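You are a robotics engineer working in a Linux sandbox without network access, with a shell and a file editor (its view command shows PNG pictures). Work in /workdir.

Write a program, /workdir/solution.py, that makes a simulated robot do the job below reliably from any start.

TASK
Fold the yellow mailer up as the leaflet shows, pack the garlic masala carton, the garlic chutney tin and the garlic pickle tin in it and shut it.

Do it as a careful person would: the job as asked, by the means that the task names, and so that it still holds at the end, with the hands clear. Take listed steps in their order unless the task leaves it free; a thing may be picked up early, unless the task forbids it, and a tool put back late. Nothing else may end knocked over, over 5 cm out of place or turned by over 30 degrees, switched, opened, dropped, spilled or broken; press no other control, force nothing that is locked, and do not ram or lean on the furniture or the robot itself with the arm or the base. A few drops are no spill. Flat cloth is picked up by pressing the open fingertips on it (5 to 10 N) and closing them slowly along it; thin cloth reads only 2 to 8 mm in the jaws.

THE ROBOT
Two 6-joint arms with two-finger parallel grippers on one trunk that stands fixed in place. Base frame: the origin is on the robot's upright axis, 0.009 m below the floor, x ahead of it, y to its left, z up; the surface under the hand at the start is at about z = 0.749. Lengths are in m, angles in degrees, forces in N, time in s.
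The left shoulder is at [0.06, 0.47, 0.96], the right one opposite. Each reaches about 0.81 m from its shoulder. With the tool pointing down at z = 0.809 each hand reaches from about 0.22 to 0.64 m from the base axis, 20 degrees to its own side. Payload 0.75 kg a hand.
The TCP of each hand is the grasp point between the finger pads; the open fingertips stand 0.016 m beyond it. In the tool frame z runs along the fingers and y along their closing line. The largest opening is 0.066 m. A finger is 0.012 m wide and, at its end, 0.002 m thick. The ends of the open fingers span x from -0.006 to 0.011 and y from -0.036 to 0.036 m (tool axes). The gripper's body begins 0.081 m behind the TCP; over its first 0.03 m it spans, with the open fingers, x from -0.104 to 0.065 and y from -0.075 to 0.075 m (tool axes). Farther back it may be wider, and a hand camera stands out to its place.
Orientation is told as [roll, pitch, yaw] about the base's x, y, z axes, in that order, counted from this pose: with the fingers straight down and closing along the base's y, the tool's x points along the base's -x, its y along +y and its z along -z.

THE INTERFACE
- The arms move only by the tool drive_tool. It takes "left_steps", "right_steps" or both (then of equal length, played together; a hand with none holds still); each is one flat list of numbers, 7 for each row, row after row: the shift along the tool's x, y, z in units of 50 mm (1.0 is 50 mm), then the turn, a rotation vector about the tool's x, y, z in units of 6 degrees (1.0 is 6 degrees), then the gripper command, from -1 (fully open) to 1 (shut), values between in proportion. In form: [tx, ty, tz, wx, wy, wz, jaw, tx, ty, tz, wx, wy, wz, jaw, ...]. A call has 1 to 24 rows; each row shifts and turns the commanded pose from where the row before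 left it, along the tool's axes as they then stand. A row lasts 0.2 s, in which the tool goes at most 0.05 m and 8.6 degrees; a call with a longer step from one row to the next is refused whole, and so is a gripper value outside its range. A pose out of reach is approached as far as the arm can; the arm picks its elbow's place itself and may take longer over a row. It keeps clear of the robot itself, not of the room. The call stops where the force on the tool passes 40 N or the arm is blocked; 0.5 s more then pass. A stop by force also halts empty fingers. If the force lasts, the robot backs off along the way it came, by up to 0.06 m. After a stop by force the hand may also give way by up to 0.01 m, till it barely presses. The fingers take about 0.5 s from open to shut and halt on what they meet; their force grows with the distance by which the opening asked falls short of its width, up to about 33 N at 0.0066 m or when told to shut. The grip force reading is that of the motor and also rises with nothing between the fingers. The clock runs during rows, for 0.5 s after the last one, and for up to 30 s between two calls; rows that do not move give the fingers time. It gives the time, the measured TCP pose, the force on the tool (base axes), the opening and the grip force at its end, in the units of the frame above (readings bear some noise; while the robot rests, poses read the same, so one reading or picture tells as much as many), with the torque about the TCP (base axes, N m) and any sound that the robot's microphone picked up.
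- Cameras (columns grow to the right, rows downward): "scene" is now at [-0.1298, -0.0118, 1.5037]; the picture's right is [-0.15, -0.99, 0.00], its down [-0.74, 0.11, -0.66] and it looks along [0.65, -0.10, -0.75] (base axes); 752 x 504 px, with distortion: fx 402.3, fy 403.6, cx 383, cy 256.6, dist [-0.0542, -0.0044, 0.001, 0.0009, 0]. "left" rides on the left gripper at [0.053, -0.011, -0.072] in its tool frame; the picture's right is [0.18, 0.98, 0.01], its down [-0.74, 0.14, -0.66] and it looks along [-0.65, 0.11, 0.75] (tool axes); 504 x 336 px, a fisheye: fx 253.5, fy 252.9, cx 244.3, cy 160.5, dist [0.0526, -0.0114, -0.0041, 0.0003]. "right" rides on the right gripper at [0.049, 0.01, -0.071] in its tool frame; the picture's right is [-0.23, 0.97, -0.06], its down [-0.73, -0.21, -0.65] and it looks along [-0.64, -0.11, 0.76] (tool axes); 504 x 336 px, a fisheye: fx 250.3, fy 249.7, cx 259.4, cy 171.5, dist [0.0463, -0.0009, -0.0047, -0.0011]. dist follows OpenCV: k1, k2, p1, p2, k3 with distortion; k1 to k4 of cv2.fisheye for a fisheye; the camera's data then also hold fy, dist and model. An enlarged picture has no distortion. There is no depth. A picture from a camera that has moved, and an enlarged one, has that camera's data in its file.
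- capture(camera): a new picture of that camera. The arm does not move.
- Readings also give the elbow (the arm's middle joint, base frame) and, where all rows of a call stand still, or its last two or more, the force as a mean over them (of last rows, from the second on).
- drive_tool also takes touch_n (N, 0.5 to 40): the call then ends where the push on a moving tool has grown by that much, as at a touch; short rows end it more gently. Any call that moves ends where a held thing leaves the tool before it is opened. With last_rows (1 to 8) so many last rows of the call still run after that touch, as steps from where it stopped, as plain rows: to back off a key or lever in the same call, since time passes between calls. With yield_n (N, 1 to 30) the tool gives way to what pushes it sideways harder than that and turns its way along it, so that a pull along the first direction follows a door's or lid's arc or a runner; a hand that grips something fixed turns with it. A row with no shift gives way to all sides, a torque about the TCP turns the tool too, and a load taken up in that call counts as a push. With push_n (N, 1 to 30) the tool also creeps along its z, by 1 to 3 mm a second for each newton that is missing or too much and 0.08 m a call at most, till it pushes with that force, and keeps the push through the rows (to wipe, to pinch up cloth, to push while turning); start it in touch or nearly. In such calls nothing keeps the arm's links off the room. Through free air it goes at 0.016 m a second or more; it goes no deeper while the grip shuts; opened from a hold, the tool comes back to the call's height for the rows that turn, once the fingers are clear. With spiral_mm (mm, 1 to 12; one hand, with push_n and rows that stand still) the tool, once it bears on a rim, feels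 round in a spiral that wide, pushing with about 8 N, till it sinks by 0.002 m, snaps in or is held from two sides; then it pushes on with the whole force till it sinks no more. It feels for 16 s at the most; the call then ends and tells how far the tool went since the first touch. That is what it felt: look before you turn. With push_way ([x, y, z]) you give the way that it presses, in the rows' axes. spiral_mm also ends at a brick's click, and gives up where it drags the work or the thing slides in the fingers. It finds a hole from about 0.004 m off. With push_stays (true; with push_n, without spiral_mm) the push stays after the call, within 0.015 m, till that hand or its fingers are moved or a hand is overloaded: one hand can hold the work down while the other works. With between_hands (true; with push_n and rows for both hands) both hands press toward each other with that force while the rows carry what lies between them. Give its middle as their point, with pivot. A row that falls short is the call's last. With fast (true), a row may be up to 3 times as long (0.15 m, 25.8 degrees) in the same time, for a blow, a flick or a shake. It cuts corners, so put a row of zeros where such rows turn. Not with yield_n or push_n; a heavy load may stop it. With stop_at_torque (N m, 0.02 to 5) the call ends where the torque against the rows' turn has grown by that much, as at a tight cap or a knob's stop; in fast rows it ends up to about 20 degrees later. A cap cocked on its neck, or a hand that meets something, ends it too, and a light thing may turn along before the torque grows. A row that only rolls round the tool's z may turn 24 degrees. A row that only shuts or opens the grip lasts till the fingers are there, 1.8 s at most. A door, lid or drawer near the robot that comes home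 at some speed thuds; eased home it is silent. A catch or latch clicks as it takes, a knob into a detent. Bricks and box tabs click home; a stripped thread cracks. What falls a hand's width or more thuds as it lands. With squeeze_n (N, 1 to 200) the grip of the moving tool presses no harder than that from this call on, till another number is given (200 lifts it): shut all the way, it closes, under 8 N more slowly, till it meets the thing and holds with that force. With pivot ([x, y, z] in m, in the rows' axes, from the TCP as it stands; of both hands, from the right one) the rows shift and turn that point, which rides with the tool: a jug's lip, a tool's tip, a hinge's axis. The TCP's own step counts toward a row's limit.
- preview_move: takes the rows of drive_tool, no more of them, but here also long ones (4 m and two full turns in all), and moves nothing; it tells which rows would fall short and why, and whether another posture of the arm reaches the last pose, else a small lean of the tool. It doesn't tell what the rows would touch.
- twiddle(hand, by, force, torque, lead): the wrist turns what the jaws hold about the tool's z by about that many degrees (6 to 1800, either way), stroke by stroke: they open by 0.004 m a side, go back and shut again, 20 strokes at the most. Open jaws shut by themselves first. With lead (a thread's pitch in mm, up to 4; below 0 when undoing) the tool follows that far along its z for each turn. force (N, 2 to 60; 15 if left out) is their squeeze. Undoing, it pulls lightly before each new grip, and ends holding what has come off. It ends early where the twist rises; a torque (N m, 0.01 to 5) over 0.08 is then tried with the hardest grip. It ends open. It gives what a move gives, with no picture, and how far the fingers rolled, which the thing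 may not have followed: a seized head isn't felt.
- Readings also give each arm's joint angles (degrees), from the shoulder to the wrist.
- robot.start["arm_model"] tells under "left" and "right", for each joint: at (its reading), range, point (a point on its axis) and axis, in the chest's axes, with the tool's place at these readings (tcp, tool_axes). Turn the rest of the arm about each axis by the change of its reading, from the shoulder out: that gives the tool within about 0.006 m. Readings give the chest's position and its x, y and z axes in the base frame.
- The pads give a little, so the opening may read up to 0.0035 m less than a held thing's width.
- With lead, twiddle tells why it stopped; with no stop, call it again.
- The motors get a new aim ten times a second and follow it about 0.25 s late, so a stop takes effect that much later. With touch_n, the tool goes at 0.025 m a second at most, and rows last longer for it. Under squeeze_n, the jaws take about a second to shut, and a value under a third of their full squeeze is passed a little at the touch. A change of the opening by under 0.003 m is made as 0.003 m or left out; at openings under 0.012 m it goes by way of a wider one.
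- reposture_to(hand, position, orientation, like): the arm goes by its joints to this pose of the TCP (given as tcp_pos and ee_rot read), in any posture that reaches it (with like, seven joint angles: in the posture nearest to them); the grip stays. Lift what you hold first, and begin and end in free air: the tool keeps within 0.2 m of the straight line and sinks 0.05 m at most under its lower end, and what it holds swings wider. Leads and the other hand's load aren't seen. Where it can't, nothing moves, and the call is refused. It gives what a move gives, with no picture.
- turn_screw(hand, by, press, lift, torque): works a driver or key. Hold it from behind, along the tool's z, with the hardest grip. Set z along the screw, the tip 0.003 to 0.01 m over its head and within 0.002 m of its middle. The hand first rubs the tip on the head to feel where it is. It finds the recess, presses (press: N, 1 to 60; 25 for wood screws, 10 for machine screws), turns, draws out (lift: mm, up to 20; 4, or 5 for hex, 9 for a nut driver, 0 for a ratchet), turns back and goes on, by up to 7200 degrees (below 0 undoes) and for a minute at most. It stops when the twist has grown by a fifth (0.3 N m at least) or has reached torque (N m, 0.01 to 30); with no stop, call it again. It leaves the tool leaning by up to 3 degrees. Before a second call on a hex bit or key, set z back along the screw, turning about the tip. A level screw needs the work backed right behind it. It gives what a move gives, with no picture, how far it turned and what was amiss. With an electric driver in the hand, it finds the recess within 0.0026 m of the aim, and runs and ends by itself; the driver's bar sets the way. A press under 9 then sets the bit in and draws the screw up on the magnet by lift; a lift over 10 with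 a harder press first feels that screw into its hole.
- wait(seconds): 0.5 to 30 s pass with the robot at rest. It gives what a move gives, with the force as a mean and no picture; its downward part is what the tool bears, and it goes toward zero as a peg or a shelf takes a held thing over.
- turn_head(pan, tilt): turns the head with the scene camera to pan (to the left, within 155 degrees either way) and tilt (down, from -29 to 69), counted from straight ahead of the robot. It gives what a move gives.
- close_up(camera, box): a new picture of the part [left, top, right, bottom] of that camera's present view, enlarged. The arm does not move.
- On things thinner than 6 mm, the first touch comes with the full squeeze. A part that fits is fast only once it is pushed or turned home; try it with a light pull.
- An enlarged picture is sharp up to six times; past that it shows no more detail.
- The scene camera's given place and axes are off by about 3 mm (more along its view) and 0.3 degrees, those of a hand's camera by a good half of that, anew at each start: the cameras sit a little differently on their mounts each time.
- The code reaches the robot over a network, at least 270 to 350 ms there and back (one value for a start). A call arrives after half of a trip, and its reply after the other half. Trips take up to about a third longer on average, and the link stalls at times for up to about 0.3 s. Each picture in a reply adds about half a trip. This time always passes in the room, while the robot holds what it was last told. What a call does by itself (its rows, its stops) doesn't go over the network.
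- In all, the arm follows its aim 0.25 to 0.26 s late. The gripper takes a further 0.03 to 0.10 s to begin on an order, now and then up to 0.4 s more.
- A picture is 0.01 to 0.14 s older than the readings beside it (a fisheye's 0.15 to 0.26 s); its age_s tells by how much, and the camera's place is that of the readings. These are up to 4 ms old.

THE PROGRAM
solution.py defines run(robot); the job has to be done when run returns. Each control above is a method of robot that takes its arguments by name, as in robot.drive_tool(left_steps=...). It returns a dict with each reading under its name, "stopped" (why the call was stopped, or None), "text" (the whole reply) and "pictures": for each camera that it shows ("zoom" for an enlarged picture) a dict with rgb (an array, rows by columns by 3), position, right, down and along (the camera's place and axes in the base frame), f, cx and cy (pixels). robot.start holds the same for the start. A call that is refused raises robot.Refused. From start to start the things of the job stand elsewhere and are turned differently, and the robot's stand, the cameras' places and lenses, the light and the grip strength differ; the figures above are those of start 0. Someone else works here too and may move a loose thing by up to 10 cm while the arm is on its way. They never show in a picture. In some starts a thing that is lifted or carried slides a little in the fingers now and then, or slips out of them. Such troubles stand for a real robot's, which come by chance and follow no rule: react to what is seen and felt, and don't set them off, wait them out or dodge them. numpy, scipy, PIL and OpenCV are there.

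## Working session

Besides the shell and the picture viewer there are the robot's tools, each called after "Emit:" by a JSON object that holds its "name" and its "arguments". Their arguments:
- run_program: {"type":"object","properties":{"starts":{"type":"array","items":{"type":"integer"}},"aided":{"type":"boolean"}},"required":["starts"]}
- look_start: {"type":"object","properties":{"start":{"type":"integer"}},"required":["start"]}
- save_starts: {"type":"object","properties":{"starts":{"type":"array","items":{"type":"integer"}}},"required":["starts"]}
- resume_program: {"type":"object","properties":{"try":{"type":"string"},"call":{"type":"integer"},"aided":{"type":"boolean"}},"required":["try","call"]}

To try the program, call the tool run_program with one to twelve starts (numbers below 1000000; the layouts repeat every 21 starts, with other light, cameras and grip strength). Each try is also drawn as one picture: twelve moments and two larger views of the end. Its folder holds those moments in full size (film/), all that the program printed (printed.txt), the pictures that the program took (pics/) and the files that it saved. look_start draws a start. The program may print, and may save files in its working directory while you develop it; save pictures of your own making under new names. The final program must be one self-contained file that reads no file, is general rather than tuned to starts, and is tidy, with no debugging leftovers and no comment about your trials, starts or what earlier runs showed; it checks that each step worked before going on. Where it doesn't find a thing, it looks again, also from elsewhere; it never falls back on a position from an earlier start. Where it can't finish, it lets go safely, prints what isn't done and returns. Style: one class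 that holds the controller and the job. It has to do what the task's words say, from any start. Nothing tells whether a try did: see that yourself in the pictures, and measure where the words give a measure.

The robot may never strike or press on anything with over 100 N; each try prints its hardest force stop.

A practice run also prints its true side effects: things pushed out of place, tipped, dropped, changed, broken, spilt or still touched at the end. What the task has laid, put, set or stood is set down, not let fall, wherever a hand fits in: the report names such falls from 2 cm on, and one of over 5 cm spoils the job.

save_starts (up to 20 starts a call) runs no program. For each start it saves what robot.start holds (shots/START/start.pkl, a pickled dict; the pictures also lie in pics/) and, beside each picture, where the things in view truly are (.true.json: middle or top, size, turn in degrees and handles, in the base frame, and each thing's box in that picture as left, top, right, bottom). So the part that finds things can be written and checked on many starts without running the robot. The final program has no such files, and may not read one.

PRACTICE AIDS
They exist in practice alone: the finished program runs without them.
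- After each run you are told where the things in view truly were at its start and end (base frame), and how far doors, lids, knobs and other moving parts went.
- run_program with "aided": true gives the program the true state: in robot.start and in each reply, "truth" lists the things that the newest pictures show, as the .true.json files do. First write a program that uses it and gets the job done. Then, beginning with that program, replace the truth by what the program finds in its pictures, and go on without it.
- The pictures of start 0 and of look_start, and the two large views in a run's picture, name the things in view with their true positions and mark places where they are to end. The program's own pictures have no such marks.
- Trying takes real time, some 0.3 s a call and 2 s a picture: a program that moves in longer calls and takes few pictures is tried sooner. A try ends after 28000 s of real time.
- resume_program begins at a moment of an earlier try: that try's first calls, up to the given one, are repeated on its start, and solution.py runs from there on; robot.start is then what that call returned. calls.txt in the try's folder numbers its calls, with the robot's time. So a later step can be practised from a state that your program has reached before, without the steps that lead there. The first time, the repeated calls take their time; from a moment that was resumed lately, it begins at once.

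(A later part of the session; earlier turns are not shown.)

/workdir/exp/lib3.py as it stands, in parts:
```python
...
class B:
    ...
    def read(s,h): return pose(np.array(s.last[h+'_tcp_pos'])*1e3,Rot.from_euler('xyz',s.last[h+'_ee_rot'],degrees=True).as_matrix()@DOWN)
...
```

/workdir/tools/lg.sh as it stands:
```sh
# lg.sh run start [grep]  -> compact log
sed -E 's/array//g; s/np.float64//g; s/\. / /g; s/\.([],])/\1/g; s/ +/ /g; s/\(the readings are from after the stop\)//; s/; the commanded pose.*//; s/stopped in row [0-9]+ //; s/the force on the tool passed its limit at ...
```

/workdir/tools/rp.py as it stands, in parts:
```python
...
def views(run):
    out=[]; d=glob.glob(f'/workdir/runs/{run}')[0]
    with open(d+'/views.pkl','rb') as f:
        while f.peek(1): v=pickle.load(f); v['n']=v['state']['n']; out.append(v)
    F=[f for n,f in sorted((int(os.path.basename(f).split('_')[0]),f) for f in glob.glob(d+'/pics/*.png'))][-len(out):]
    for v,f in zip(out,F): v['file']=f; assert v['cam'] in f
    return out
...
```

```bash
cd /workdir && cat src/c_eyes.py; cat tools/debug.py
```

```text
    # ------------------------------------------------------------------ seeing the mailer

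    def build_blank(self):
        """Sample the panels' edges on both faces and draw a map of the flat blank."""
        self.map = np.full((500, 500), 255, np.uint8)
        edges = []
        for k, (name, side) in enumerate(PARTS):
            half = np.array(PANELS[name][3], float)
            both = [half, half[::-1] * [1, -1]]
            loops = [both[side < 0] if PANELS[name][2] == 90 else np.vstack(both)]
            cv2.fillPoly(self.map, [np.int32(np.round(loops[0] + [150, 250]))], k)
            if name == "base":
                loops += [(np.array(SLOT) * [x, y])[::x * y] for x in (1, -1) for y in (1, -1)]
            for loop in loops:
                for a, b in zip(loop, np.roll(loop, -1, 0)):
                    count, (x, y) = int(norm(b - a) // 4), unit(b - a)
                    edges += [[*a + (b - a) * (i + 0.5) / count, face, y, -x, 0, k]
                              for i in range(count) for face in (1.5, -1.5)]
        edges = np.array(edges)
        self.points, self.outward, self.owner = edges[:, :3], edges[:, 3:6], edges[:, 6].astype(int)
        self.cut = self.panel_at(self.points + 2 * self.outward) == 255

    def panel_at(self, points):
        cell = np.clip(np.round(points[..., :2] + [150, 250]), 0, 499).astype(int)
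        return self.map[cell[..., 1], cell[..., 0]]

    def angles(self, h):
        return {name: self.folds[part(name, SIDE[h])] for name in PANELS}

    def slope(self, h, name):
        return np.degrees(np.arccos(min(frame(name, self.angles(h))[2, 2], 1)))

    def expect(self, h, **angles):
        for name, angle in angles.items():
            self.folds[part(name, SIDE[h])] = angle

    def shape(self, place, folds):
        """The panels' frames and the edge samples in the base frame."""
        frames = [place]
        for (name, side), angle in zip(PARTS[1:], folds[1:]):
            frames.append(frames[part(PANELS[name][0], side)] @ crease(name, side, angle))
        frames = np.array(frames)
        own = frames[self.owner]
        return frames, np.einsum("nij,nj->ni", own[:, :3, :3], self.points) + own[:, :3, 3]

    def picture(self, camera, box=None):
        """A picture with its camera's true pose, its yellowness and what hides things in it."""
        if box is None:
            reply = self.robot.capture(camera=camera)
        else:
            reply = self.robot.close_up(camera=camera, box=box)
        view = dict(reply["pictures"][camera if box is None else "zoom"])
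        view["pose"] = pose(np.array(view["position"]) * 1e3,
                            np.c_[view["right"], view["down"], view["along"]])
        if camera in SIDE:
            view["mount"] = inv(self.reading(camera)) @ view["pose"]
            view["pose"] = self.camera(camera, self.joints(camera), view["mount"])
        smooth = cv2.GaussianBlur(np.float32(view["rgb"]), (0, 0), 0.9)
        yellow = np.maximum(smooth[..., 1] - smooth[..., 2], 0)
        view["yellow"] = yellow / max(np.percentile(yellow, 98), 30)
        view["arms"] = [self.balls(h, self.joints(h), self.width(h)) for h in SIDE]
        return view

    def camera(self, h, q, mount):
        return self.tool(h, q) @ nudge(self.errors[h][2]) @ mount

    def outline(self, view, place, folds):
        """The edge samples at which the yellow should end, their pixels and their normals."""
        frames, points = self.shape(place, folds)
        eye, axes = view["pose"][:3, 3], frames[self.owner, :3, :3]
        rays, ranges = unit(points - eye), norm(points - eye, axis=1)
        outward = np.einsum("nij,nj->ni", axes, self.outward)
        face = axes[:, :, 2] * self.points[:, 2:]
        pixels = project(view, points)
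        seen = ((pixels > 6) & (pixels < np.array(view["yellow"].shape[::-1]) - 7)).all(1)
        if eye[0] < DECK[0]:
            seen &= eye[0] + rays[:, 0] * (DECK[1] - eye[2]) / rays[:, 2] > DECK[0] + 8
        for centres, radii in view["arms"]:
            along, away = rays @ (centres - eye).T, norm(centres - eye, axis=1)
            seen &= ~((away ** 2 - along ** 2 < (radii + 3) ** 2) & (along > radii + 10)
                      & (along < ranges[:, None] + radii)).any(1)
        on_card, probes = np.zeros(len(points), bool), [points, points - face + 3 * outward]
        for k, back in enumerate(inv(frames)):
            start, ends = apply(back, eye), apply(back, probes)
            share = start[2] / (start[2] - ends[..., 2] + 1e-9)
            hit = self.panel_at(start + (ends - start) * share[..., None]) == k
            seen &= ~(hit[0] & (self.owner != k) & ((1 - share[0]) * ranges > 2))
            on_card |= hit[1]
        flank = (outward * rays).sum(1)
        flutes = self.cut & (flank < -0.35)
        seen &= np.where((face * rays).sum(1) < 0, flutes | ~on_card, flutes & on_card)
        dark = project(view, points + np.where(flank[:, None] < -0.35, -face, outward)) - pixels
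        normals = unit(project(view, points + np.cross(outward, face)) - pixels)[:, ::-1] * [1, -1]
        normals *= np.sign((normals * dark).sum(1))[:, None]
        return seen, pixels[seen], normals[seen]

    def search(self, view, place, pivot, spread):
        """The mailer's best pose within a wide spread, by a shrinking random search."""
        seen = self.outline({**view, "arms": []}, place, self.folds)[0]
        frames, points = self.shape(place, self.folds)
        outward = np.einsum("nij,nj->ni", frames[self.owner, :3, :3], self.outward)[seen][::2]
        points, shade = points[seen][::2] - pivot, np.log(view["yellow"] + 0.25)
        random = np.random.default_rng(0)
        tries = random.uniform(-1, 1, (6000, 6)) * spread
        for probe, scatter in ((14, 0.12), (10, 0.08), (7, 0.05), (5, 0.025), (3, 0)):
            turns, shifts = from_turn(tries[:, 3:]).transpose(0, 2, 1), pivot + tries[:, None, :3]
            light, dark = (sample(shade, project(view, (points + d * outward) @ turns + shifts))
                           for d in (-probe, probe))
            best = tries[np.argsort(-np.nansum(np.clip(light - dark, -0.45, 0.45), 1))[:20]]
            tries = np.repeat(best, 50, 0) + random.normal(size=(1000, 6)) * spread * scatter
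        return nudge(best[0], pivot) @ place

    def align(self, view, place, folds, pivot, spread):
        """Pull the model's edges onto the picture's.

        Gives the pose, the folds, the share of edges that were met and the fit's covariance.
        """
        loose = np.flatnonzero(spread)
        prior, change = np.diag(np.r_[spread[loose], 0.5] ** -2.0), np.zeros(len(spread))

        def state(x):
            return nudge(x, pivot) @ place, folds + x[6:]

        for reach in (14, 9, 6, 4, 3, 2.5):
            seen, pixels, normals = self.outline(view, *state(change))
            offsets, contrast = find_edges(view["yellow"], pixels, normals, reach)
            moved = [project(view, self.shape(*state(change + d))[1][seen])
                     for d in np.eye(len(change))[loose] * 0.1]
            slopes = np.c_[((moved - pixels) * normals).sum(2).T / 0.1, np.ones(len(pixels))]
            step = np.zeros(len(prior))
            for _ in range(6):
                miss = offsets - slopes @ step
                weight = np.clip(contrast / 0.08 - 0.5, 0, 1) / (1 + (4 * miss / reach) ** 2) / 2
                cover = inv(slopes.T * weight @ slopes + prior)
                step = cover @ (slopes.T @ (weight * offsets) - prior @ np.r_[change[loose], 0])
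            change[loose] += step[:-1]
        met = ((abs(miss) < 1.5) & (contrast > 0.06)).sum() / max(len(miss), 60)
        return *state(change), met, cover

    def scan(self, view, h, shapes):
        """Of these sets of fold angles, take the one whose edges the picture shows best."""
        def score(shape):
            self.expect(h, **shape)
            _, pixels, normals = self.outline(view, self.mailer, self.folds)
            offsets, contrast = find_edges(view["yellow"], pixels, normals, 5)
            return (np.clip(contrast / 0.08 - 0.5, 0, 1) * (1 - (offsets / 6) ** 2) - 0.45).sum()

        self.expect(h, **max(shapes, key=score))

    def zoom(self, border):
        """A close-up of the mailer and of a border round it, in pixels."""
        pixels = project(self.scene, self.shape(self.mailer, self.folds)[1])
        corners = [pixels.min(0) - border, pixels.max(0) + border]
        corners = np.clip(corners, 0, self.scene["yellow"].shape[::-1])
        return self.picture("scene", [int(x) for x in corners.ravel()])

    def look(self, h=LEFT, *choices, height=0, **unsure):
        """Measure the mailer's pose and folds; true if it lies about where it was thought to.

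        Each choice is a list of shapes to pick from; so is a fold named with a range of angles.
        """
        before, expected, fits = self.mailer, self.folds.copy(), []
        choices += tuple([{name: angle} for angle in range(low, high + 1, 4)]
                         for name, (low, high) in unsure.items())
        spread = np.r_[8, 8, height, 0, 0, 3, 0, np.where(abs(self.folds[1:]) > 4, 4, 1.5)]
        for attempt in range(3):
            if attempt:
                self.mailer = self.search(self.zoom(90), before, before[:3, 3],
                                          np.array([80, 80, 0, 0, 0, 20]) * (attempt + 0.5))
            view, pivot = self.zoom(22), self.mailer[:3, 3]
            if choices:
                self.mailer = self.align(view, self.mailer, self.folds, pivot, spread)[0]
            for shapes in choices:
                self.scan(view, h, shapes)
                spread[[6 + part(name, SIDE[h]) for name in shapes[0]]] = 8
            fits.append(self.align(view, self.mailer, self.folds, pivot, spread))
            if fits[-1][2] > 0.6:
                break
        place, folds, met, _ = max(fits, key=lambda fit: fit[2])
        if met < (0.6 if height else 0.45):
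            self.mailer, self.folds = before, expected
            raise RuntimeError("the mailer is not in the shape that it should have")
        self.mailer, self.folds, self.seen_folds = place, folds, folds.copy()
        return steps_between(before, place, 12, 5) < 1

    def find_blank(self):
        """Find the flat blank, and the table's height from its size in the picture."""
        for pan in (0, 30, -30):
            self.reply = self.robot.turn_head(pan=pan, tilt=52)
            self.scene = self.picture("scene")
            guess = pose(rot("z", pan) @ [340, 0, 745], rot("z", pan))
            self.mailer = self.search(self.scene, guess, guess[:3, 3], [140, 200, 0, 0, 0, 55])
            try:
                self.look(height=30)
                return self.look(height=5)
            except RuntimeError:
                continue
        raise RuntimeError("the mailer is not to be seen")

    # ------------------------------------------------------------------ calibrating the arms

    def sighting(self, h, spread):
        """A hand camera's pose over the blank as its picture shows it, or None."""
        view, q = self.picture(h), self.joints(h)
        pivot = self.tool(h, q)[:3, 3]
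        place = self.search(view, self.mailer, pivot, np.repeat(spread, 3))
        loose = np.r_[np.repeat([20, 8], 3), np.zeros(len(PARTS))]
        place, _, met, cover = self.align(view, place, self.folds, pivot, loose)
        if met < 0.6:
            return None
        noise = cover[:6, :6] + np.diag(np.repeat([0.4, 0.1], 3) ** 2)
        return {"joints": q, "mount": view["mount"], "view": view,
                "tool": self.mailer @ inv(place) @ view["pose"] @ inv(view["mount"]),
                "weight": inv(np.linalg.cholesky(noise))}

    @staticmethod
    def camera_shift(views):
        """How far a hand camera sits off its given place, from the open fingers' outlines."""
        red = np.mean([view["rgb"][..., 0] for view in views], 0) / 120
        view = {**views[0], "pose": np.mean([view["mount"] for view in views], 0)}
        shift = np.zeros(3)
        edges = np.array([np.linspace(*(edge * [1, side, 1])[::side], 10)
                          for side in (1, -1) for edge in FINGER_EDGES])

        def misses(x, ends, normals, clear):
            off = project(view, edges - x).reshape(-1, 2) - ends
            return np.r_[(off * normals).sum(1)[clear], 0.2 * x]

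        for reach in (12, 6, 3, 2):
            pixels = project(view, edges - shift)
            normals = (unit(np.gradient(pixels, axis=1))[..., ::-1] * [-1, 1]).reshape(-1, 2)
            offsets, contrast = find_edges(red, pixels.reshape(-1, 2), normals, reach)
            ends = pixels.reshape(-1, 2) + normals * offsets[:, None]
            shift = least_squares(misses, shift, loss="cauchy", f_scale=reach / 5,
                                  args=(ends, normals, contrast > 0.06)).x
        return shift

    def fit_errors(self, h, sightings):
        """Find the errors of an arm's joints, stand and camera that explain its sightings."""
        likely = np.zeros((3, 6))
        likely[2, :3] = self.camera_shift([seen["view"] for seen in sightings])
        spread = np.array([[2, 1.5, 1.5, 3, 3, 3], [6, 6, 6, 0.4, 0.4, 0.4],
                           [0.3, 0.3, 0.4, 0.2, 0.2, 0.2]])

        def misses(x):
            self.errors[h] = x.reshape(3, 6)
            off = [seen["weight"] @ difference(self.camera(h, seen["joints"], np.eye(4)),
                                               seen["tool"]) for seen in sightings]
            return np.r_[np.ravel(off), ((self.errors[h] - likely) / spread).ravel()]

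        fit = least_squares(misses, self.errors[h].ravel(), loss="soft_l1", f_scale=2, ftol=1e-4)
        self.errors[h] = fit.x.reshape(3, 6)

    def calibrate(self, h):
        """Look at the flat blank with a hand's camera from many sides and fit the arm's errors."""
        stations = [((70, 110, 120), 12, 110, -20), ((100, 150, 70), 5, 90, 10),
                    ((30, 120, 70), 40, 100, 0), ((110, 170, 60), 25, 30, -40),
                    ((20, 190, 50), 8, 90, -90), ((20, 20, 45), 20, 90, -80),
                    ((150, 110, 55), 35, 130, -110), ((130, 90, 50), 18, 150, -190)]
        sightings, seen = [], None
        for (x, y, z), tilt, toward, spin in stations * 2:
            x, y, z = self.mailer[:3, 3] * [0.7, 0.8 * SIDE[h], 1] + [x + 100, y, z]
            tips = self.at(h, hand((x, y, z + 40 * (not sightings)), tilt, toward, spin),
                           mailer=np.eye(4))[0]
            if self.margin(h, tips) < 3:
                continue
            self.swing({h: [self.solve(h, tips)]}, OPEN)
            self.move({h: self.by(h, (0, 0, -4))}, free=True)
            if not seen:
                self.look()
            seen = self.sighting(h, (8, 3) if sightings else (20, 8))
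            if seen:
                sightings.append(seen)
                self.fit_errors(h, sightings)
            if len(sightings) == len(stations):
                break
        self.move({h: self.by(h, (0, 0, 60))})
        self.home(h)
        if len(sightings) < 5:
            raise RuntimeError(f"the {h} hand's camera does not make out the blank")



# ======================= debug layer =======================
import pickle, time, traceback, sys, zlib, base64
np.set_printoptions(precision=1, suppress=True, linewidth=220)
TN={'back wall':'back','front wall':'front','lid':'lid','tuck flap':'flap','back ear':'back_ear','front ear':'front_ear','lid wing':'wing','outer wall':'outer','wall top':'top','inner wall':'inner'}
SH=['_','b','f','l','k','Lw','Rw','Lbe','Rbe','Lfe','Rfe','Lo','Ro','Lt','Rt','Li','Ri']
LOG=open('log.txt','w',buffering=1)
class Counted:
    def __init__(s,r,n): s.r=r; s.n=n; s.start=r.start; s.Refused=r.Refused; s.last=r.start; s.t=0
    def __getattr__(s,k):
        def f(**kw):
            s.last=o=getattr(s.r,k)(**kw); s.n+=1; s.t=o.get('clock',s.t)
            if o.get('stopped') or o.get('heard') or any(w in o['text'] for w in('out of reach','held thing')):
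                print(f'{s.n}   !!',where(),o.get('stopped'),o.get('heard'),*[l[:200] for l in o['text'].split('\n') if 'out of reach' in l],file=LOG)
            return o
        return f
def where():
    f=sys._getframe(1); o=[]
    while f:
        if f.f_code.co_qualname.startswith('MailerJob.') and f.f_code.co_name not in('run','move','play','send','swing','zoom','picture'): o.append(f'{f.f_code.co_name}:{f.f_lineno-f.f_code.co_firstlineno}')
        f=f.f_back
    return '.'.join(o[::-1])
def truth_of(T):
    F=np.full(len(PARTS),np.nan); M=None; G={}
    for t in T or []:
        n=t['name']
        if n=='yellow mailer': M=np.r_[np.array(t['centre'])*1e3,(t['yaw']+270)%360-180,t.get('tilt',0)]
        elif n.startswith('garlic'): G[n[7:]]=np.r_[np.array(t['centre'])*1e3,t['yaw'],t.get('tilt',0)]
        elif n.startswith('yellow mailer') and 'now' in t: F[part(TN[n[14:].replace('left ','').replace('right ','')],-1 if 'right' in n else 1)]=t['now']
    return M,F,G
class Debug(MailerJob):
    def log(s,*a): print(s.robot.n,f'{s.robot.t:.0f}s',*a,file=LOG)
    def state(s):
        d={k:v for k,v in s.__dict__.items() if k not in('robot','map','points','outward','owner','cut')}; d['n']=s.robot.n
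        d['reply']={k:v for k,v in s.reply.items() if k not in('pictures','arm_model','truth')}
        if s.scene: d['scene']={k:v for k,v in s.scene.items() if k not in('rgb','yellow')}
        return d
    def picture(s,camera,box=None):
        v=super().picture(camera,box)
        with open('views.pkl','ab') as f: pickle.dump(dict(state=s.state(),cam=camera if box is None else 'zoom',where=where(),view={k:x for k,x in v.items() if k not in('rgb','yellow')},truth=s.robot.last.get('truth')),f)
        return v
    def align(s,*a):
        o=super().align(*a); s.met=o[2]; return o
    def versus(s):
        M,F,G=truth_of(s.robot.last.get('truth')); est=np.r_[s.mailer[:3,3],heading(s.mailer)]
        return f'M{est}'+(f' err{est-M[:4]}'+(f' TILT{M[4]}' if M[4]>1 else '') if M is not None else '')+' '+' '.join(f'{n}{a:.0f}'+('' if np.isnan(b) or abs(a-b)<1.5 else f'({b:.0f}{"!!"*int(abs(a-b)>6)})') for n,a,b in zip(SH,s.folds,F) if abs(a)>2.5 or abs(b)>2.5)
    def look(s,h=LEFT,*c,height=0,**u):
        s.args=(h,height,u)
        try: o=super().look(h,*c,height=height,**u)
        except RuntimeError:
            s.log('LOOK FAILED',where(),f'met{s.met:.2f}',s.versus())
            if not CHEAT or height: raise
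            o=True
        else: s.log('look',where(),o,f'met{s.met:.2f}',s.versus())
        if CHEAT:
            M,F,G=truth_of(s.robot.last.get('truth')); bad=abs(s.folds-F)>6; s.folds[bad]=F[bad]
            if M is not None and norm(M[:2]-s.mailer[:2,3])>18: s.mailer=pose([*M[:2],s.mailer[2,3]],rot('z',M[3])); s.log('CHEAT pose')
        return o
    def spot(s,name,*a):
        o=super().spot(name,*a); G=truth_of(s.robot.last.get('truth'))[2].get(name)
        s.log('spot',where(),name,o and np.r_[s.goods[name][:2,3],heading(s.goods[name])].round(),'true',G); return o
    def sighting(s,h,*a):
        o=super().sighting(h,*a); s.log('sight',h,f'met{s.met:.2f}',o and difference(s.camera(h,o['joints'],np.eye(4)),o['tool'])); return o
    def calibrate(s,h): super().calibrate(h); s.log('errors',h,s.errors[h].ravel())
    def pinch(s,h,name,*a,**k):
        o=super().pinch(h,name,*a,**k); s.log('pinch',h,name,o,f'{s.width(h):.1f}'); return o
    def anchor(s,h):
        d=lambda: difference(forward(h,s.want[h])[0],s.reading(h)); a=d()
        try: super().anchor(h)
        except s.robot.Refused as e: s.log('ANCHOR REFUSED',where(),a,e); raise
        if '.go:' not in where() and 'calibrate' not in where(): s.log('ANCHOR',where(),h,a,d())
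    def play(s,plan,**k):
        w=where()
        if not any(t in w for t in TRACE): return super().play(plan,**k)
        n=999 if '.go:' in w or 'home' in w else SPLIT
        for i in range(0,len(plan),n):
            super().play(plan[i:i+n],**(k if i+n>=len(plan) else {a:b for a,b in k.items() if a not in('still','free')}))
            if SNAP: s.zoom(50)
            M,F,G=truth_of(s.robot.last.get('truth'))
            s.log('   >',w,*[f'{h[0]} w{s.width(h):.1f} off{(apply(s.tool(h,s.joints(h)),TIP)-s.tips(h)[:3,3])@s.mailer[:3,:3]} F{norm(s.reply[h+"_ft_force"]):.0f}' for h in plan[0]],f'TRUE{M} '+' '.join(f'{n}{b:.0f}' for n,b in zip(SH,F) if abs(b)>2.5) if SNAP else '')
    def survey(s):
        if STATE:
            s.__dict__.update(pickle.loads(zlib.decompress(base64.b64decode(STATE)))); s.robot.n=s.n; s.scene['yellow']=np.zeros((504,752))
            if not s.__dict__.get('raw'): s.adrift=set(); s.raw=1; s.droop={h:d-[0,.55,.3,0,0,0] for h,d in s.droop.items()}
        else:
            s.done=0; s.raw=1; s.order=None; super().survey(); s.log('table',heading(s.table),s.table[:3,3],'leaflet',s.leaflet is not None and (s.leaflet[:2,3],heading(s.leaflet))); s.mark()
    def shove(s):
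        if not SHOVE or s.on_wall: return
        seed=int(abs(sum(s.robot.start['left_joint angles']))*10); r=np.random.default_rng(seed+s.done)
        if s.done not in np.random.default_rng(seed).choice(SHOVE,3,replace=False): return
        old=s.mailer; a=r.uniform(0,360); d=np.r_[50*cos(a),85*sin(a),0,0,0,r.uniform(-15,15)]; new=nudge(d,old[:3,3])@old; new[0,3]=np.clip(new[0,3],300,410); new[1,3]=np.clip(new[1,3],-100,100)
        s.log('SHOVE',d); s.home(LEFT,RIGHT); s.relocate(new); s.home(LEFT,RIGHT); s.mailer=old; s.log('SHOVED')
    def mark(s): pickle.dump(s.state(),open(f'state_{s.done}.pkl','wb')); s.log('MARK',s.done)
    def steps(s):
        s.order=s.order or [(n,f.__name__,*a) for n,f,*a in super().steps()]
        def do(n,f,*a): s.log('STEP',n); getattr(s,f)(*a); s.done+=1; s.shove(); s.mark()
        return [(str(k+1),do,*st) for k,st in enumerate(s.order) if s.done<=k<UNTIL]
def run(robot):
    try: Debug(Counted(robot,0)).run()
    except Exception: traceback.print_exc(file=LOG); print(traceback.format_exc()[-500:])
```

```bash
cd /workdir && ls runs | tail -12; W=220 bash tools/lg.sh 070 49 '.' | tail -60
```

```text
068_start42
068_start43
068_start54
069_start45
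069_start46
069_start47
069_start48
069_start49
069_start50
069_start51
069_start52
070_start49
660 0s STEP shutting the lid
661 0s look shut_lid:6.grab_wall:7 True met0.67 M[361.6 4.1 746.5 16.4] err[-4.4 -0.9 1.5 0.4] b92(89) f90 k54 Lw87 Rw90 Lbe99(90!!) Rbe87 Lfe84(90) Rfe90 Lo88(90) Ro89 Lt77(89!!) Rt100 Li86(92) Ri94
664 1536s > shut_lid:8.go:11 r w59.9 off[-0.6 -2.7 2.6] F12 TRUE[366 5 745 16 0] b89 f89 k54 Lw88 Rw89 Lbe90 Lfe90 Lo90 Lt89 Li92
666 1539s > shut_lid:10 r w59.9 off[0.8 -3.7 3.3] F12 TRUE[366 5 745 16 0] b89 f89 k54 Lw88 Rw89 Lbe90 Lfe90 Lo90 Lt89 Li92
668 1541s > shut_lid:10 r w59.9 off[-2.2 -2.3 15.3] F4 TRUE[366 5 745 16 0] b89 f89 k54 Lw88 Rw89 Lbe90 Lfe90 Lo90 Lt89 Li92
670 1544s > shut_lid:11.cup:1 r w53.8 off[0.1 0.5 -4.5] F27 TRUE[366 5 745 16 0] b89 f89 l3 k70 Lw88 Rw89 Lbe90 Lfe90 Lo90 Lt89 Li92
672 1547s > shut_lid:11.cup:1 r w53.8 off[-0.2 0.4 -4.9] F23 TRUE[366 5 745 16 0] b89 f89 l4 k88 Lw88 Rw89 Lbe90 Lfe90 Lo90 Lt89 Li92
674 1550s > shut_lid:11.cup:1 r w47.0 off[-0.9 0.6 -10.9] F9 TRUE[366 5 745 16 0] f89 l7 k124 Lw88 Rw89 Lbe90 Lfe90 Lo90 Lt89 Rt90 Li92
676 1553s > shut_lid:11.cup:1 r w32.5 off[1.1 0.4 -9.1] F3 TRUE[366 5 745 16 0] f89 k145 Lw88 Rw89 Lbe90 Lfe90 Lo90 Lt89 Rt90 Li92
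678 1555s > shut_lid:11.cup:1 r w24.6 off[0.8 0.2 -4 ] F19 TRUE[366 5 745 16 0] f89 k151 Lw88 Rw89 Lbe90 Lfe90 Lo90 Lt89 Rt90 Li92
680 1558s > shut_lid:13.free_wall:2 l w8.7 off[5 -0.2 0.6] F8 TRUE[366 5 745 16 0] f89 k151 Lw88 Rw89 Lbe90 Lfe90 Lo90 Lt89 Rt90 Li92
682 1560s > shut_lid:13.free_wall:3 l w29.7 off[6.4 0.3 -0.5] F7 TRUE[366 5 745 17 0] f89 k152 Lw88 Rw89 Lbe90 Lfe90 Lo90 Lt88 Rt90 Li91
684 1563s > shut_lid:13.free_wall:4 l w29.7 off[1.7 -3 -2.3] F10 TRUE[365 5 745 17 0] b90 k151 Lw88 Rw89 Rbe90 Rfe90 Ro90 Lt88 Rt90 Ri90
686 1566s > shut_lid:14.cup:1 r w24.9 off[-1.4 -3.8 -14.6] F18 TRUE[364 2 745 16 0] b91 f89 l10 k156 Lw88 Rw89 Rbe90 Ro90 Lt88 Rt90 Ri90
688 1569s > shut_lid:14.cup:1 r w24.9 off[-0.3 -6.3 -13.7] F13 TRUE[358 -1 745 16 0] b91 f89 l20 k157 Lw88 Rw89 Rbe90 Rfe90 Ro90 Rt90 Ri90
690 1572s > shut_lid:14.cup:1 r w25.2 off[2.4 -6.2 -11.7] F11 TRUE[358 -1 745 16 0] b91 f89 l34 k156 Lw88 Rw89 Rbe90 Rfe90 Ro90 Rt90 Ri90
692 1575s > shut_lid:14.cup:1 r w26.9 off[6.6 -5.4 -7 ] F7 TRUE[358 -1 745 16 0] b91 f89 l45 k155 Lw88 Rw89 Rbe90 Rfe90 Ro90 Rt90 Ri90
694 1578s > shut_lid:14.cup:1 r w34.7 off[6.5 -3.1 -6.6] F5 TRUE[356 0 745 16 0] b91 f89 l59 k146 Lw88 Rw89 Rbe90 Rfe90 Ro90 Rt90 Ri90
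696 1581s > shut_lid:14.cup:1 r w40.0 off[6.1 -2.3 -7.2] F5 TRUE[354 -1 745 15 0] b91 f89 l71 k140 Lw89 Rw89 Rbe90 Rfe90 Ro90 Rt90 Ri90
698 1585s > shut_lid:16 r w56.3 off[4.4 -0.4 -5 ] F11 TRUE[350 -2 745 15 0] b91 f89 l73 k114 Lw89 Rw89 Rbe90 Rfe90 Ro90 Rt90 Ri90
700 1587s > shut_lid:16 r w60.8 off[2.6 -0.1 -6 ] F9 TRUE[348 -3 745 15 0] b91 f89 l77 k100 Lw89 Rw89 Rbe90 Rfe90 Ro90 Rt90 Ri90
702 1590s > shut_lid:18 r w60.5 off[2.7 -1.1 -0.4] F21 TRUE[348 -3 745 15 0] b91 f89 l91 k94 Lw89 Rw89 Rbe90 Rfe90 Ro90 Rt90 Ri90
704 1593s > shut_lid:18 r w60.2 off[2.7 -1.3 0.8] F29 TRUE[348 -3 745 15 0] b91 f89 l91 k94 Lw89 Rw89 Rbe90 Rfe90 Ro90 Rt90 Ri90
706 1596s > shut_lid:20.leave:4 r w60.2 off[1.1 2.4 -4.3] F6 TRUE[348 -3 745 15 0] b91 f89 l86 k93 Lw89 Rw89 Rbe90 Rfe90 Ro90 Rt90 Ri90
708 1599s > shut_lid:20.leave:5 r w60.2 off[3.8 5.3 -2.3] F12 TRUE[348 -3 745 15 0] l72 Lw89 Rw89 Rbe90 Lfe90 Rfe90 Lo90 Ro90 Lt88 Rt90 Ri90
710 1601s > shut_lid:20.leave:5 r w60.2 off[2.7 3.2 -4 ] F12 TRUE[348 -3 745 15 0] Lw89 Rw89 Rbe90 Lfe90 Rfe90 Lo90 Ro90 Lt88 Rt90 Li91 Ri90
716 1608s look shut_lid:23 False met0.56 M[343.2 -4.5 746.5 14.7] err[-4.8 -1.5 1.5 -0.3] b89 f90 l94 k90 Lw87(89) Rw90 Lbe100 Rbe87(90) Lfe85(90) Rfe91(90) Lo89 Ro89 Lt77(88!!) Rt102(90!!) Li86(91) Ri95(90)
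716 1608s MARK 16
721 1621s ANCHOR let_go:13.home:3 right [0 -0 0 0 -0 -0] [0 -0.3 0 -0.1 -0 0.1]
```

```bash
cd /workdir && cat /tmp/v.py; cat tools/rp.py; cat tools/lg.sh; for r in runs/06[018]_start* runs/069_start*; do echo -n "$r: "; grep -E 'look shut_lid' $r/log.txt | sed -E 's/.*(met[0-9.]+).* (l-?[0-9]+[^ ]*) (k-?[0-9]+[^ ]*) (Lw[^ ]*) (Rw[^ ]*).*/\1 \2 \3 \4 \5;/' | cut -c1-80 | tr '\n' ' '; echo; done
```

```text
import sys
exec(open('tools/rp.py').read())
V=[v for v in views(sys.argv[1]) if v['n'] in eval(sys.argv[2])]
grid([cv2.putText(cv2.imread(v['file']),str(v['n']),(10,40),0,1.4,(255,255,255),2) for v in V],int(sys.argv[3]),w=1440//int(sys.argv[3]))
"""replay helpers"""
import sys,pickle,glob,os,re
exec(compile(''.join(open(f).read() for f in sorted(glob.glob('/workdir/src/?_*.py'))),'job','exec'))
_d=open('/workdir/tools/debug.py').read(); exec(_d[_d.index('TN='):_d.index('LOG=')]); exec(_d[_d.index('def truth_of'):_d.index('class Debug')])
np.set_printoptions(precision=1,suppress=True,linewidth=200)
def views(run):
    out=[]; d=glob.glob(f'/workdir/runs/{run}')[0]
    with open(d+'/views.pkl','rb') as f:
        while f.peek(1): v=pickle.load(f); v['n']=v['state']['n']; out.append(v)
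    F=[f for n,f in sorted((int(os.path.basename(f).split('_')[0]),f) for f in glob.glob(d+'/pics/*.png'))][-len(out):]
    for v,f in zip(out,F): v['file']=f; assert v['cam'] in f
    return out
class Fake:
    start=pickle.load(open('/workdir/shots/0/start.pkl','rb'))
    def capture(s,camera): return s.out
    def close_up(s,camera,box): return s.out
J=MailerJob(Fake())
def load(v,j=J):
    import copy
    j.__dict__.update(copy.deepcopy(v['state'])); w={k:x for k,x in v['view'].items() if k not in('pose','mount','arms')}; w['rgb']=cv2.imread(v['file'])[...,::-1].copy(); j.robot.out={'pictures':{v['cam']:w},**v['state']['reply']}
    if j.scene: j.scene['yellow']=np.zeros((504,752))
    return j.picture('scene',1) if v['cam']=='zoom' else j.picture(v['cam'])
def draw(view,place,folds,k=1,j=J):
    im=cv2.resize(view['rgb'][...,::-1],None,fx=k,fy=k)
    for p in j.outline(view,place,folds)[1]: cv2.circle(im,tuple(np.int32((p+.5)*k)),1,(0,0,255),-1)
    return im
def grid(ims,cols,f='/workdir/v/a.png',w=None):
    H,W=ims[0].shape[:2]
    if w: H,W=H*w//W,w
    ims=[cv2.resize(i,(W,H),interpolation=cv2.INTER_AREA) for i in ims]; ims+=[ims[0]*0]*(-len(ims)%cols); cv2.imwrite(f,np.vstack([np.hstack(ims[i:i+cols]) for i in range(0,len(ims),cols)]))
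# lg.sh run start [grep]  -> compact log
sed -E 's/array//g; s/np.float64//g; s/\. / /g; s/\.([],])/\1/g; s/ +/ /g; s/\(the readings are from after the stop\)//; s/; the commanded pose.*//; s/stopped in row [0-9]+ //; s/the force on the tool passed its limit at//; s/make_room:[0-9]+\.//; s/\[ /[/g' /workdir/runs/$1_start$2/log.txt | grep -E "${3:-.}" | cut -c1-${W:-200}
runs/060_start21: met0.59 l93(91) k90 Lw88 Rw88; 
runs/060_start22: met0.53 l104 k90 Lw87(89) Rw87(89); 
runs/060_start23: 
runs/060_start27: met0.58 l93 k90 Lw88 Rw88; 
runs/060_start28: met0.57 l94(91) k90 Lw87(89) Rw88; 
runs/060_start29: met0.58 l93(91) k90 Lw86(89) Rw88; 
runs/060_start30: met0.58 l93(91) k90 Lw87(89) Rw88(89); 
runs/060_start31: met0.60 l99 k90 Lw88 Rw87(89); 
runs/061_start25: 590 1358s look shut_lid:6.grab_wall:7 True met0.69 M[360.8   1.2 738.5  15.3] er met0.56 l93(91) k90 Lw87(89) Rw88; 
runs/061_start26: 553 1293s look shut_lid:6.grab_wall:7 True met0.69 M[365.1   1.8 735.2  14.9] er met0.58 l94(91) k90 Lw87(89) Rw87(89); 
runs/061_start32: 607 1364s look shut_lid:6.grab_wall:7 True met0.68 M[358.1   5.4 736.9  16.7] er met0.58 l104(91!!) k90 Lw83(89) Rw86(89); 
runs/061_start33: 
runs/061_start34: 590 1372s look shut_lid:6.grab_wall:7 True met0.66 M[360.2   4.4 738.8  15.6] er met0.49 l62(91!!) k90 Lw86(89) Rw87(89); met0.57 l104(91!!) k90 Lw86(89) Rw87(89); 
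runs/061_start35: 630 1466s look shut_lid:6.grab_wall:7 True met0.68 M[356.1   9.3 734.4  16.1] er met0.58 l104 k90 Lw88 Rw88; 
runs/061_start36: 551 1253s look shut_lid:6.grab_wall:7 True met0.67 M[358.4   3.7 750.5  15.7] er met0.60 l109(91!!) k90 Lw78(89!!) Rw88; 
runs/061_start44: 564 1297s look shut_lid:6.grab_wall:7 True met0.70 M[358.4   1.9 737.1  15.2] er met0.60 l105(91!!) k90 Lw88 Rw87(89); 
runs/068_start24: 557 1315s look shut_lid:6.grab_wall:7 True met0.74 M[357.2   6.  746.7  15.4] er met0.54 l93 k90 Lw86(89) Rw89; 
runs/068_start37: 566 1356s look shut_lid:6.grab_wall:7 True met0.70 M[358.7   2.8 740.2  15. ] er met0.44 l66 k90(103!!) Lw88 Rw88; met0.49 l71 k90(104!!) Lw89 Rw88; met0.58 l93(91) k90 Lw89 Rw88; 
runs/068_start38: 595 1344s look shut_lid:6.grab_wall:7 True met0.69 M[357.5   1.9 733.7  16.4] er met0.58 l93(91) k90 Lw86(89) Rw89; 
runs/068_start39: 590 1410s look shut_lid:6.grab_wall:7 True met0.73 M[359.2   2.4 740.9  15.7] er met0.62 l105(91!!) k90 Lw88 Rw88; 
runs/068_start40: 581 1324s look shut_lid:6.grab_wall:7 True met0.74 M[361.5   0.2 748.4  15.1] er met0.59 l93(91) k90 Lw87(89) Rw86(89); 
runs/068_start42: 562 1331s look shut_lid:6.grab_wall:7 True met0.67 M[366.3   4.6 753.3  16.1] er met0.59 l118(91!!) k90 Lw79(89!!) Rw88; 
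runs/068_start43: 553 1291s look shut_lid:6.grab_wall:7 True met0.69 M[357.    4.4 737.9  15.9] er met0.52 l93 k90 Lw87(89) Rw88; 
runs/068_start54: 589 1370s look shut_lid:6.grab_wall:7 True met0.69 M[357.5   4.2 744.5  15.4] er met0.61 l93(90) k90 Lw88 Rw88; 
runs/069_start45: 707 1575s look shut_lid:6.grab_wall:7 True met0.53 M[342.2  -8.4 741.   14.6] er met0.57 l38 k88 Lw89 Rw84(88); met0.47 l65 k90(51!!) Lw85(88) Rw78(88!!); met0.52 l94 k90(51!!) Lw85(88) Rw78(88!!); 
runs/069_start46: 
runs/069_start47: 
runs/069_start48: 
runs/069_start49: 661 1526s look shut_lid:6.grab_wall:7 True met0.68 M[361.5   4.1 746.5  16.4] er met0.58 l94 k90(103!!) Lw87(88) Rw90; 
runs/069_start50: 643 1488s look shut_lid:6.grab_wall:7 True met0.81 M[358.5   3.5 736.7  15.7] er met0.69 l108(91!!) k90 Lw80(89!!) Rw86(89); 
runs/069_start51: 
runs/069_start52: 657 1489s look shut_lid:6.grab_wall:7 True met0.70 M[359.1   7.4 735.8  16.4] er met0.63 l24(20) k95 Lw86 Rw88(67!!); met0.46 l91(42!!) k90(92) Lw86(88) Rw88; met0.48 l93(28!!) k90(92) Lw86 Rw88; met0.53 l95(28!!) k90(93) Lw86 Rw88; met0.51 l97(27!!) k90(93) Lw86 Rw88; met0.50 l98(26!!) k90(94) Lw86 Rw88; met0.53 l100(26!!) k90(94) Lw86 Rw88; 
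```

```bash
cd /workdir && grep -h 'shut_lid' runs/06[018]_start*/log.txt | grep '!! s' | cut -c1-160 | head; ls runs/068_start37 runs/070_start49; W=220 bash tools/lg.sh 069 52 'fold_wing|fold_flap|shut_lid|STEP' | tail -22
```

```text
545   !! shut_lid:10.cup:1 stopped in row 11 (right hand): the held thing left the tool; the commanded pose is now the measured one None
596   !! shut_lid:10.cup:1 stopped in row 11 (right hand): the held thing left the tool; the commanded pose is now the measured one None
575   !! shut_lid:10.cup:1 stopped in row 11 (right hand): the held thing left the tool; the commanded pose is now the measured one None
613   !! shut_lid:11.cup:1 stopped in row 11 (right hand): the held thing left the tool; the commanded pose is now the measured one None
636   !! shut_lid:11.cup:1 stopped in row 11 (right hand): the held thing left the tool; the commanded pose is now the measured one None
564   !! shut_lid:11.cup:1 stopped in row 11 (right hand): the held thing left the tool; the commanded pose is now the measured one None
572   !! shut_lid:11.cup:1 stopped in row 11 (right hand): the held thing left the tool; the commanded pose is now the measured one None
601   !! shut_lid:11.cup:1 stopped in row 11 (right hand): the held thing left the tool; the commanded pose is now the measured one None
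596   !! shut_lid:11.cup:1 stopped in row 11 (right hand): the held thing left the tool; the commanded pose is now the measured one None
597   !! shut_lid:11.cup:1 stopped in row 2 (right hand): the held thing left the tool; the commanded pose is now the measured one None
runs/068_start37:
calls.txt
film
film.png
log.txt
pics
printed.txt
solution.py
state_0.pkl
state_1.pkl
state_10.pkl
state_11.pkl
state_12.pkl
state_13.pkl
state_14.pkl
state_15.pkl
state_16.pkl
state_2.pkl
state_3.pkl
state_4.pkl
state_5.pkl
state_6.pkl
state_7.pkl
state_8.pkl
state_9.pkl
views.pkl

runs/070_start49:
calls.txt
film
film.png
log.txt
pics
printed.txt
solution.py
state_16.pkl
views.pkl
772 !! shut_lid:6.grab_wall:13 None None left hand out of reach, approached as far as the arm can: row 1 (row 1: the arm would meet the robot's body; short by 0.024 m and 0.0 degrees)
773 !! shut_lid:6.grab_wall:13 None None left hand out of reach, approached as far as the arm can: row 1 (row 1: the arm would meet the robot's body; short by 0.024 m and 1.0 degrees)
783 1696s look shut_lid:6.grab_wall:10 False met0.50 M[287.2 -66.1 735.8 20.4] err[-2.8 -5.1 2.8 0.4] b77(90!!) f89 l98(26!!) k90(94) Lw86 Rw88 Lbe99 Rbe71 Lfe86(90) Rfe91 Lo91 Ro90 Lt87 Rt103(93!!) Li100(91!!) Ri93
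789 1700s look shut_lid:6.grab_wall:10 True met0.53 M[287.2 -66.1 735.8 20.5] err[-2.8 -5.1 2.8 0.5] b77(90!!) f89 l100(26!!) k90(94) Lw86 Rw88 Lbe99 Rbe69 Lfe86(90) Rfe91 Lo91 Ro90 Lt87 Rt102(93!!) Li100(91!!) Ri91
791 !! shut_lid:6.grab_wall:12 None None left hand out of reach, approached as far as the arm can: row 2 (row 2: the arm would meet the robot's body; short by 0.005 m and 0.0 degrees)
792 !! shut_lid:6.grab_wall:12 None None left hand out of reach, approached as far as the arm can: row 1 (row 1: the arm would meet the robot's body; short by 0.01 m and 1.0 degrees)
793 !! shut_lid:6.grab_wall:12 None None left hand out of reach, approached as far as the arm can: row 1 (row 1: the arm would meet the robot's body; short by 0.009 m and 0.0 degrees)
794 !! shut_lid:6.grab_wall:12 None None left hand out of reach, approached as far as the arm can: row 1 (row 1: the arm would meet the robot's body; short by 0.009 m and 0.0 degrees)
795 !! shut_lid:6.grab_wall:13 None None left hand out of reach, approached as far as the arm can: row 1 (row 1: the arm would meet the robot's body; short by 0.009 m and 0.0 degrees)
796 !! shut_lid:6.grab_wall:13 None None left hand out of reach, approached as far as the arm can: row 1 (row 1: the arm would meet the robot's body; short by 0.004 m and 0.0 degrees)
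797 !! shut_lid:6.grab_wall:13 None None left hand out of reach, approached as far as the arm can: row 1 (row 1: the arm would meet the robot's body; short by 0.008 m and 0.0 degrees)
798 !! shut_lid:6.grab_wall:13 None None left hand out of reach, approached as far as the arm can: row 1 (row 1: the arm would meet the robot's body; short by 0.007 m and 0.0 degrees)
799 !! shut_lid:6.grab_wall:16 None None left hand out of reach, approached as far as the arm can: row 1 (row 1: the arm would meet the robot's body; short by 0.006 m and 1.0 degrees)
800 !! shut_lid:6.grab_wall:16 None None left hand out of reach, approached as far as the arm can: row 1 (row 1: the arm would meet the robot's body; short by 0.018 m and 2.0 degrees)
801 !! shut_lid:6.grab_wall:16 None None left hand out of reach, approached as far as the arm can: row 1 (row 1: the arm would meet the robot's body; short by 0.024 m and 3.0 degrees)
802 !! shut_lid:6.grab_wall:16 None None left hand out of reach, approached as far as the arm can: row 1 (row 1: the arm would meet the robot's body; short by 0.025 m and 3.0 degrees)
813 1732s STEP shutting the lid
819 1739s LOOK FAILED shut_lid:6.grab_wall:10 met0.41 M[290.1 -66 735.8 19.8] err[-2.9 -5 2.8 -0.2] b80(90!!) f89 l100(21!!) k90(77!!) Lw86 Rw88 Lbe98 Rbe71 Lfe86(90) Rfe90 Lo89 Ro90 Lt87 Rt103(93!!) Li100(91!!) Ri91
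829 1754s STEP shutting the lid
835 1761s LOOK FAILED shut_lid:6.grab_wall:10 met0.44 M[290.2 -66 735.8 19.8] err[-2.8 -5 2.8 -0.2] b81(90!!) f89 l100(21!!) k90(77!!) Lw86 Rw88 Lbe97 Rbe75 Lfe86(90) Rfe90 Lo89 Ro90 Lt87 Rt104(93!!) Li100(91!!) Ri91
845 1775s STEP shutting the lid
851 1783s LOOK FAILED shut_lid:6.grab_wall:10 met0.43 M[290.3 -66 735.8 19.8] err[-2.7 -5 2.8 -0.2] b87(90) f89 l100(21!!) k90(77!!) Lw86 Rw88 Lbe98 Rbe75 Lfe86(90) Rfe90 Lo89 Ro90 Lt87 Rt105(93!!) Li100(91!!) Ri92
```

```bash
cd /workdir && export OMP_NUM_THREADS=1 && python - <<'E'
exec(open('tools/rp.py').read())
for r in ('069_start52','069_start45','068_start37'):
    print(r,[(v['n'],v['where'][:22]) for v in views(r) if 'lid' in v['where'] or 'flap' in v['where']][:14])
E
```

```text
069_start52 [(642, 'fold_flap:1.grab_wall:'), (656, 'fold_flap:7.look:13'), (657, 'shut_lid:6.grab_wall:7'), (675, 'shut_lid:23.look:13'), (676, 'shut_lid:23.look:11'), (677, 'shut_lid:23.look:13'), (678, 'shut_lid:23.look:11'), (679, 'shut_lid:23.look:13'), (687, 'shut_lid:23.look:13'), (688, 'shut_lid:23.look:11'), (689, 'shut_lid:23.look:13'), (690, 'shut_lid:23.look:11'), (691, 'shut_lid:23.look:13'), (710, 'shut_lid:6.grab_wall:1')]
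069_start45 [(666, 'fold_flap:1.grab_wall:'), (693, 'fold_flap:1.grab_wall:'), (698, 'fold_flap:1.grab_wall:'), (699, 'fold_flap:1.grab_wall:'), (700, 'fold_flap:1.grab_wall:'), (701, 'fold_flap:1.grab_wall:'), (702, 'fold_flap:1.grab_wall:'), (703, 'shut_lid:6.grab_wall:7'), (704, 'shut_lid:6.grab_wall:7'), (705, 'shut_lid:6.grab_wall:7'), (706, 'shut_lid:6.grab_wall:7'), (707, 'shut_lid:6.grab_wall:7'), (724, 'shut_lid:23.look:13'), (725, 'shut_lid:23.look:11')]
068_start37 [(551, 'fold_flap:1.grab_wall:'), (565, 'fold_flap:7.look:13'), (566, 'shut_lid:6.grab_wall:7'), (584, 'shut_lid:23.look:13'), (585, 'shut_lid:23.look:11'), (586, 'shut_lid:23.look:13'), (587, 'shut_lid:23.look:11'), (588, 'shut_lid:23.look:13'), (595, 'shut_lid:23.look:13'), (596, 'shut_lid:23.look:11'), (597, 'shut_lid:23.look:13'), (598, 'shut_lid:23.look:11'), (599, 'shut_lid:23.look:13'), (606, 'shut_lid:23.look:13')]
```

```bash
cd /workdir && export OMP_NUM_THREADS=1 && python /tmp/v.py 069_start52 "[642,657,676,688]" 2
```

```text
(no output)
```

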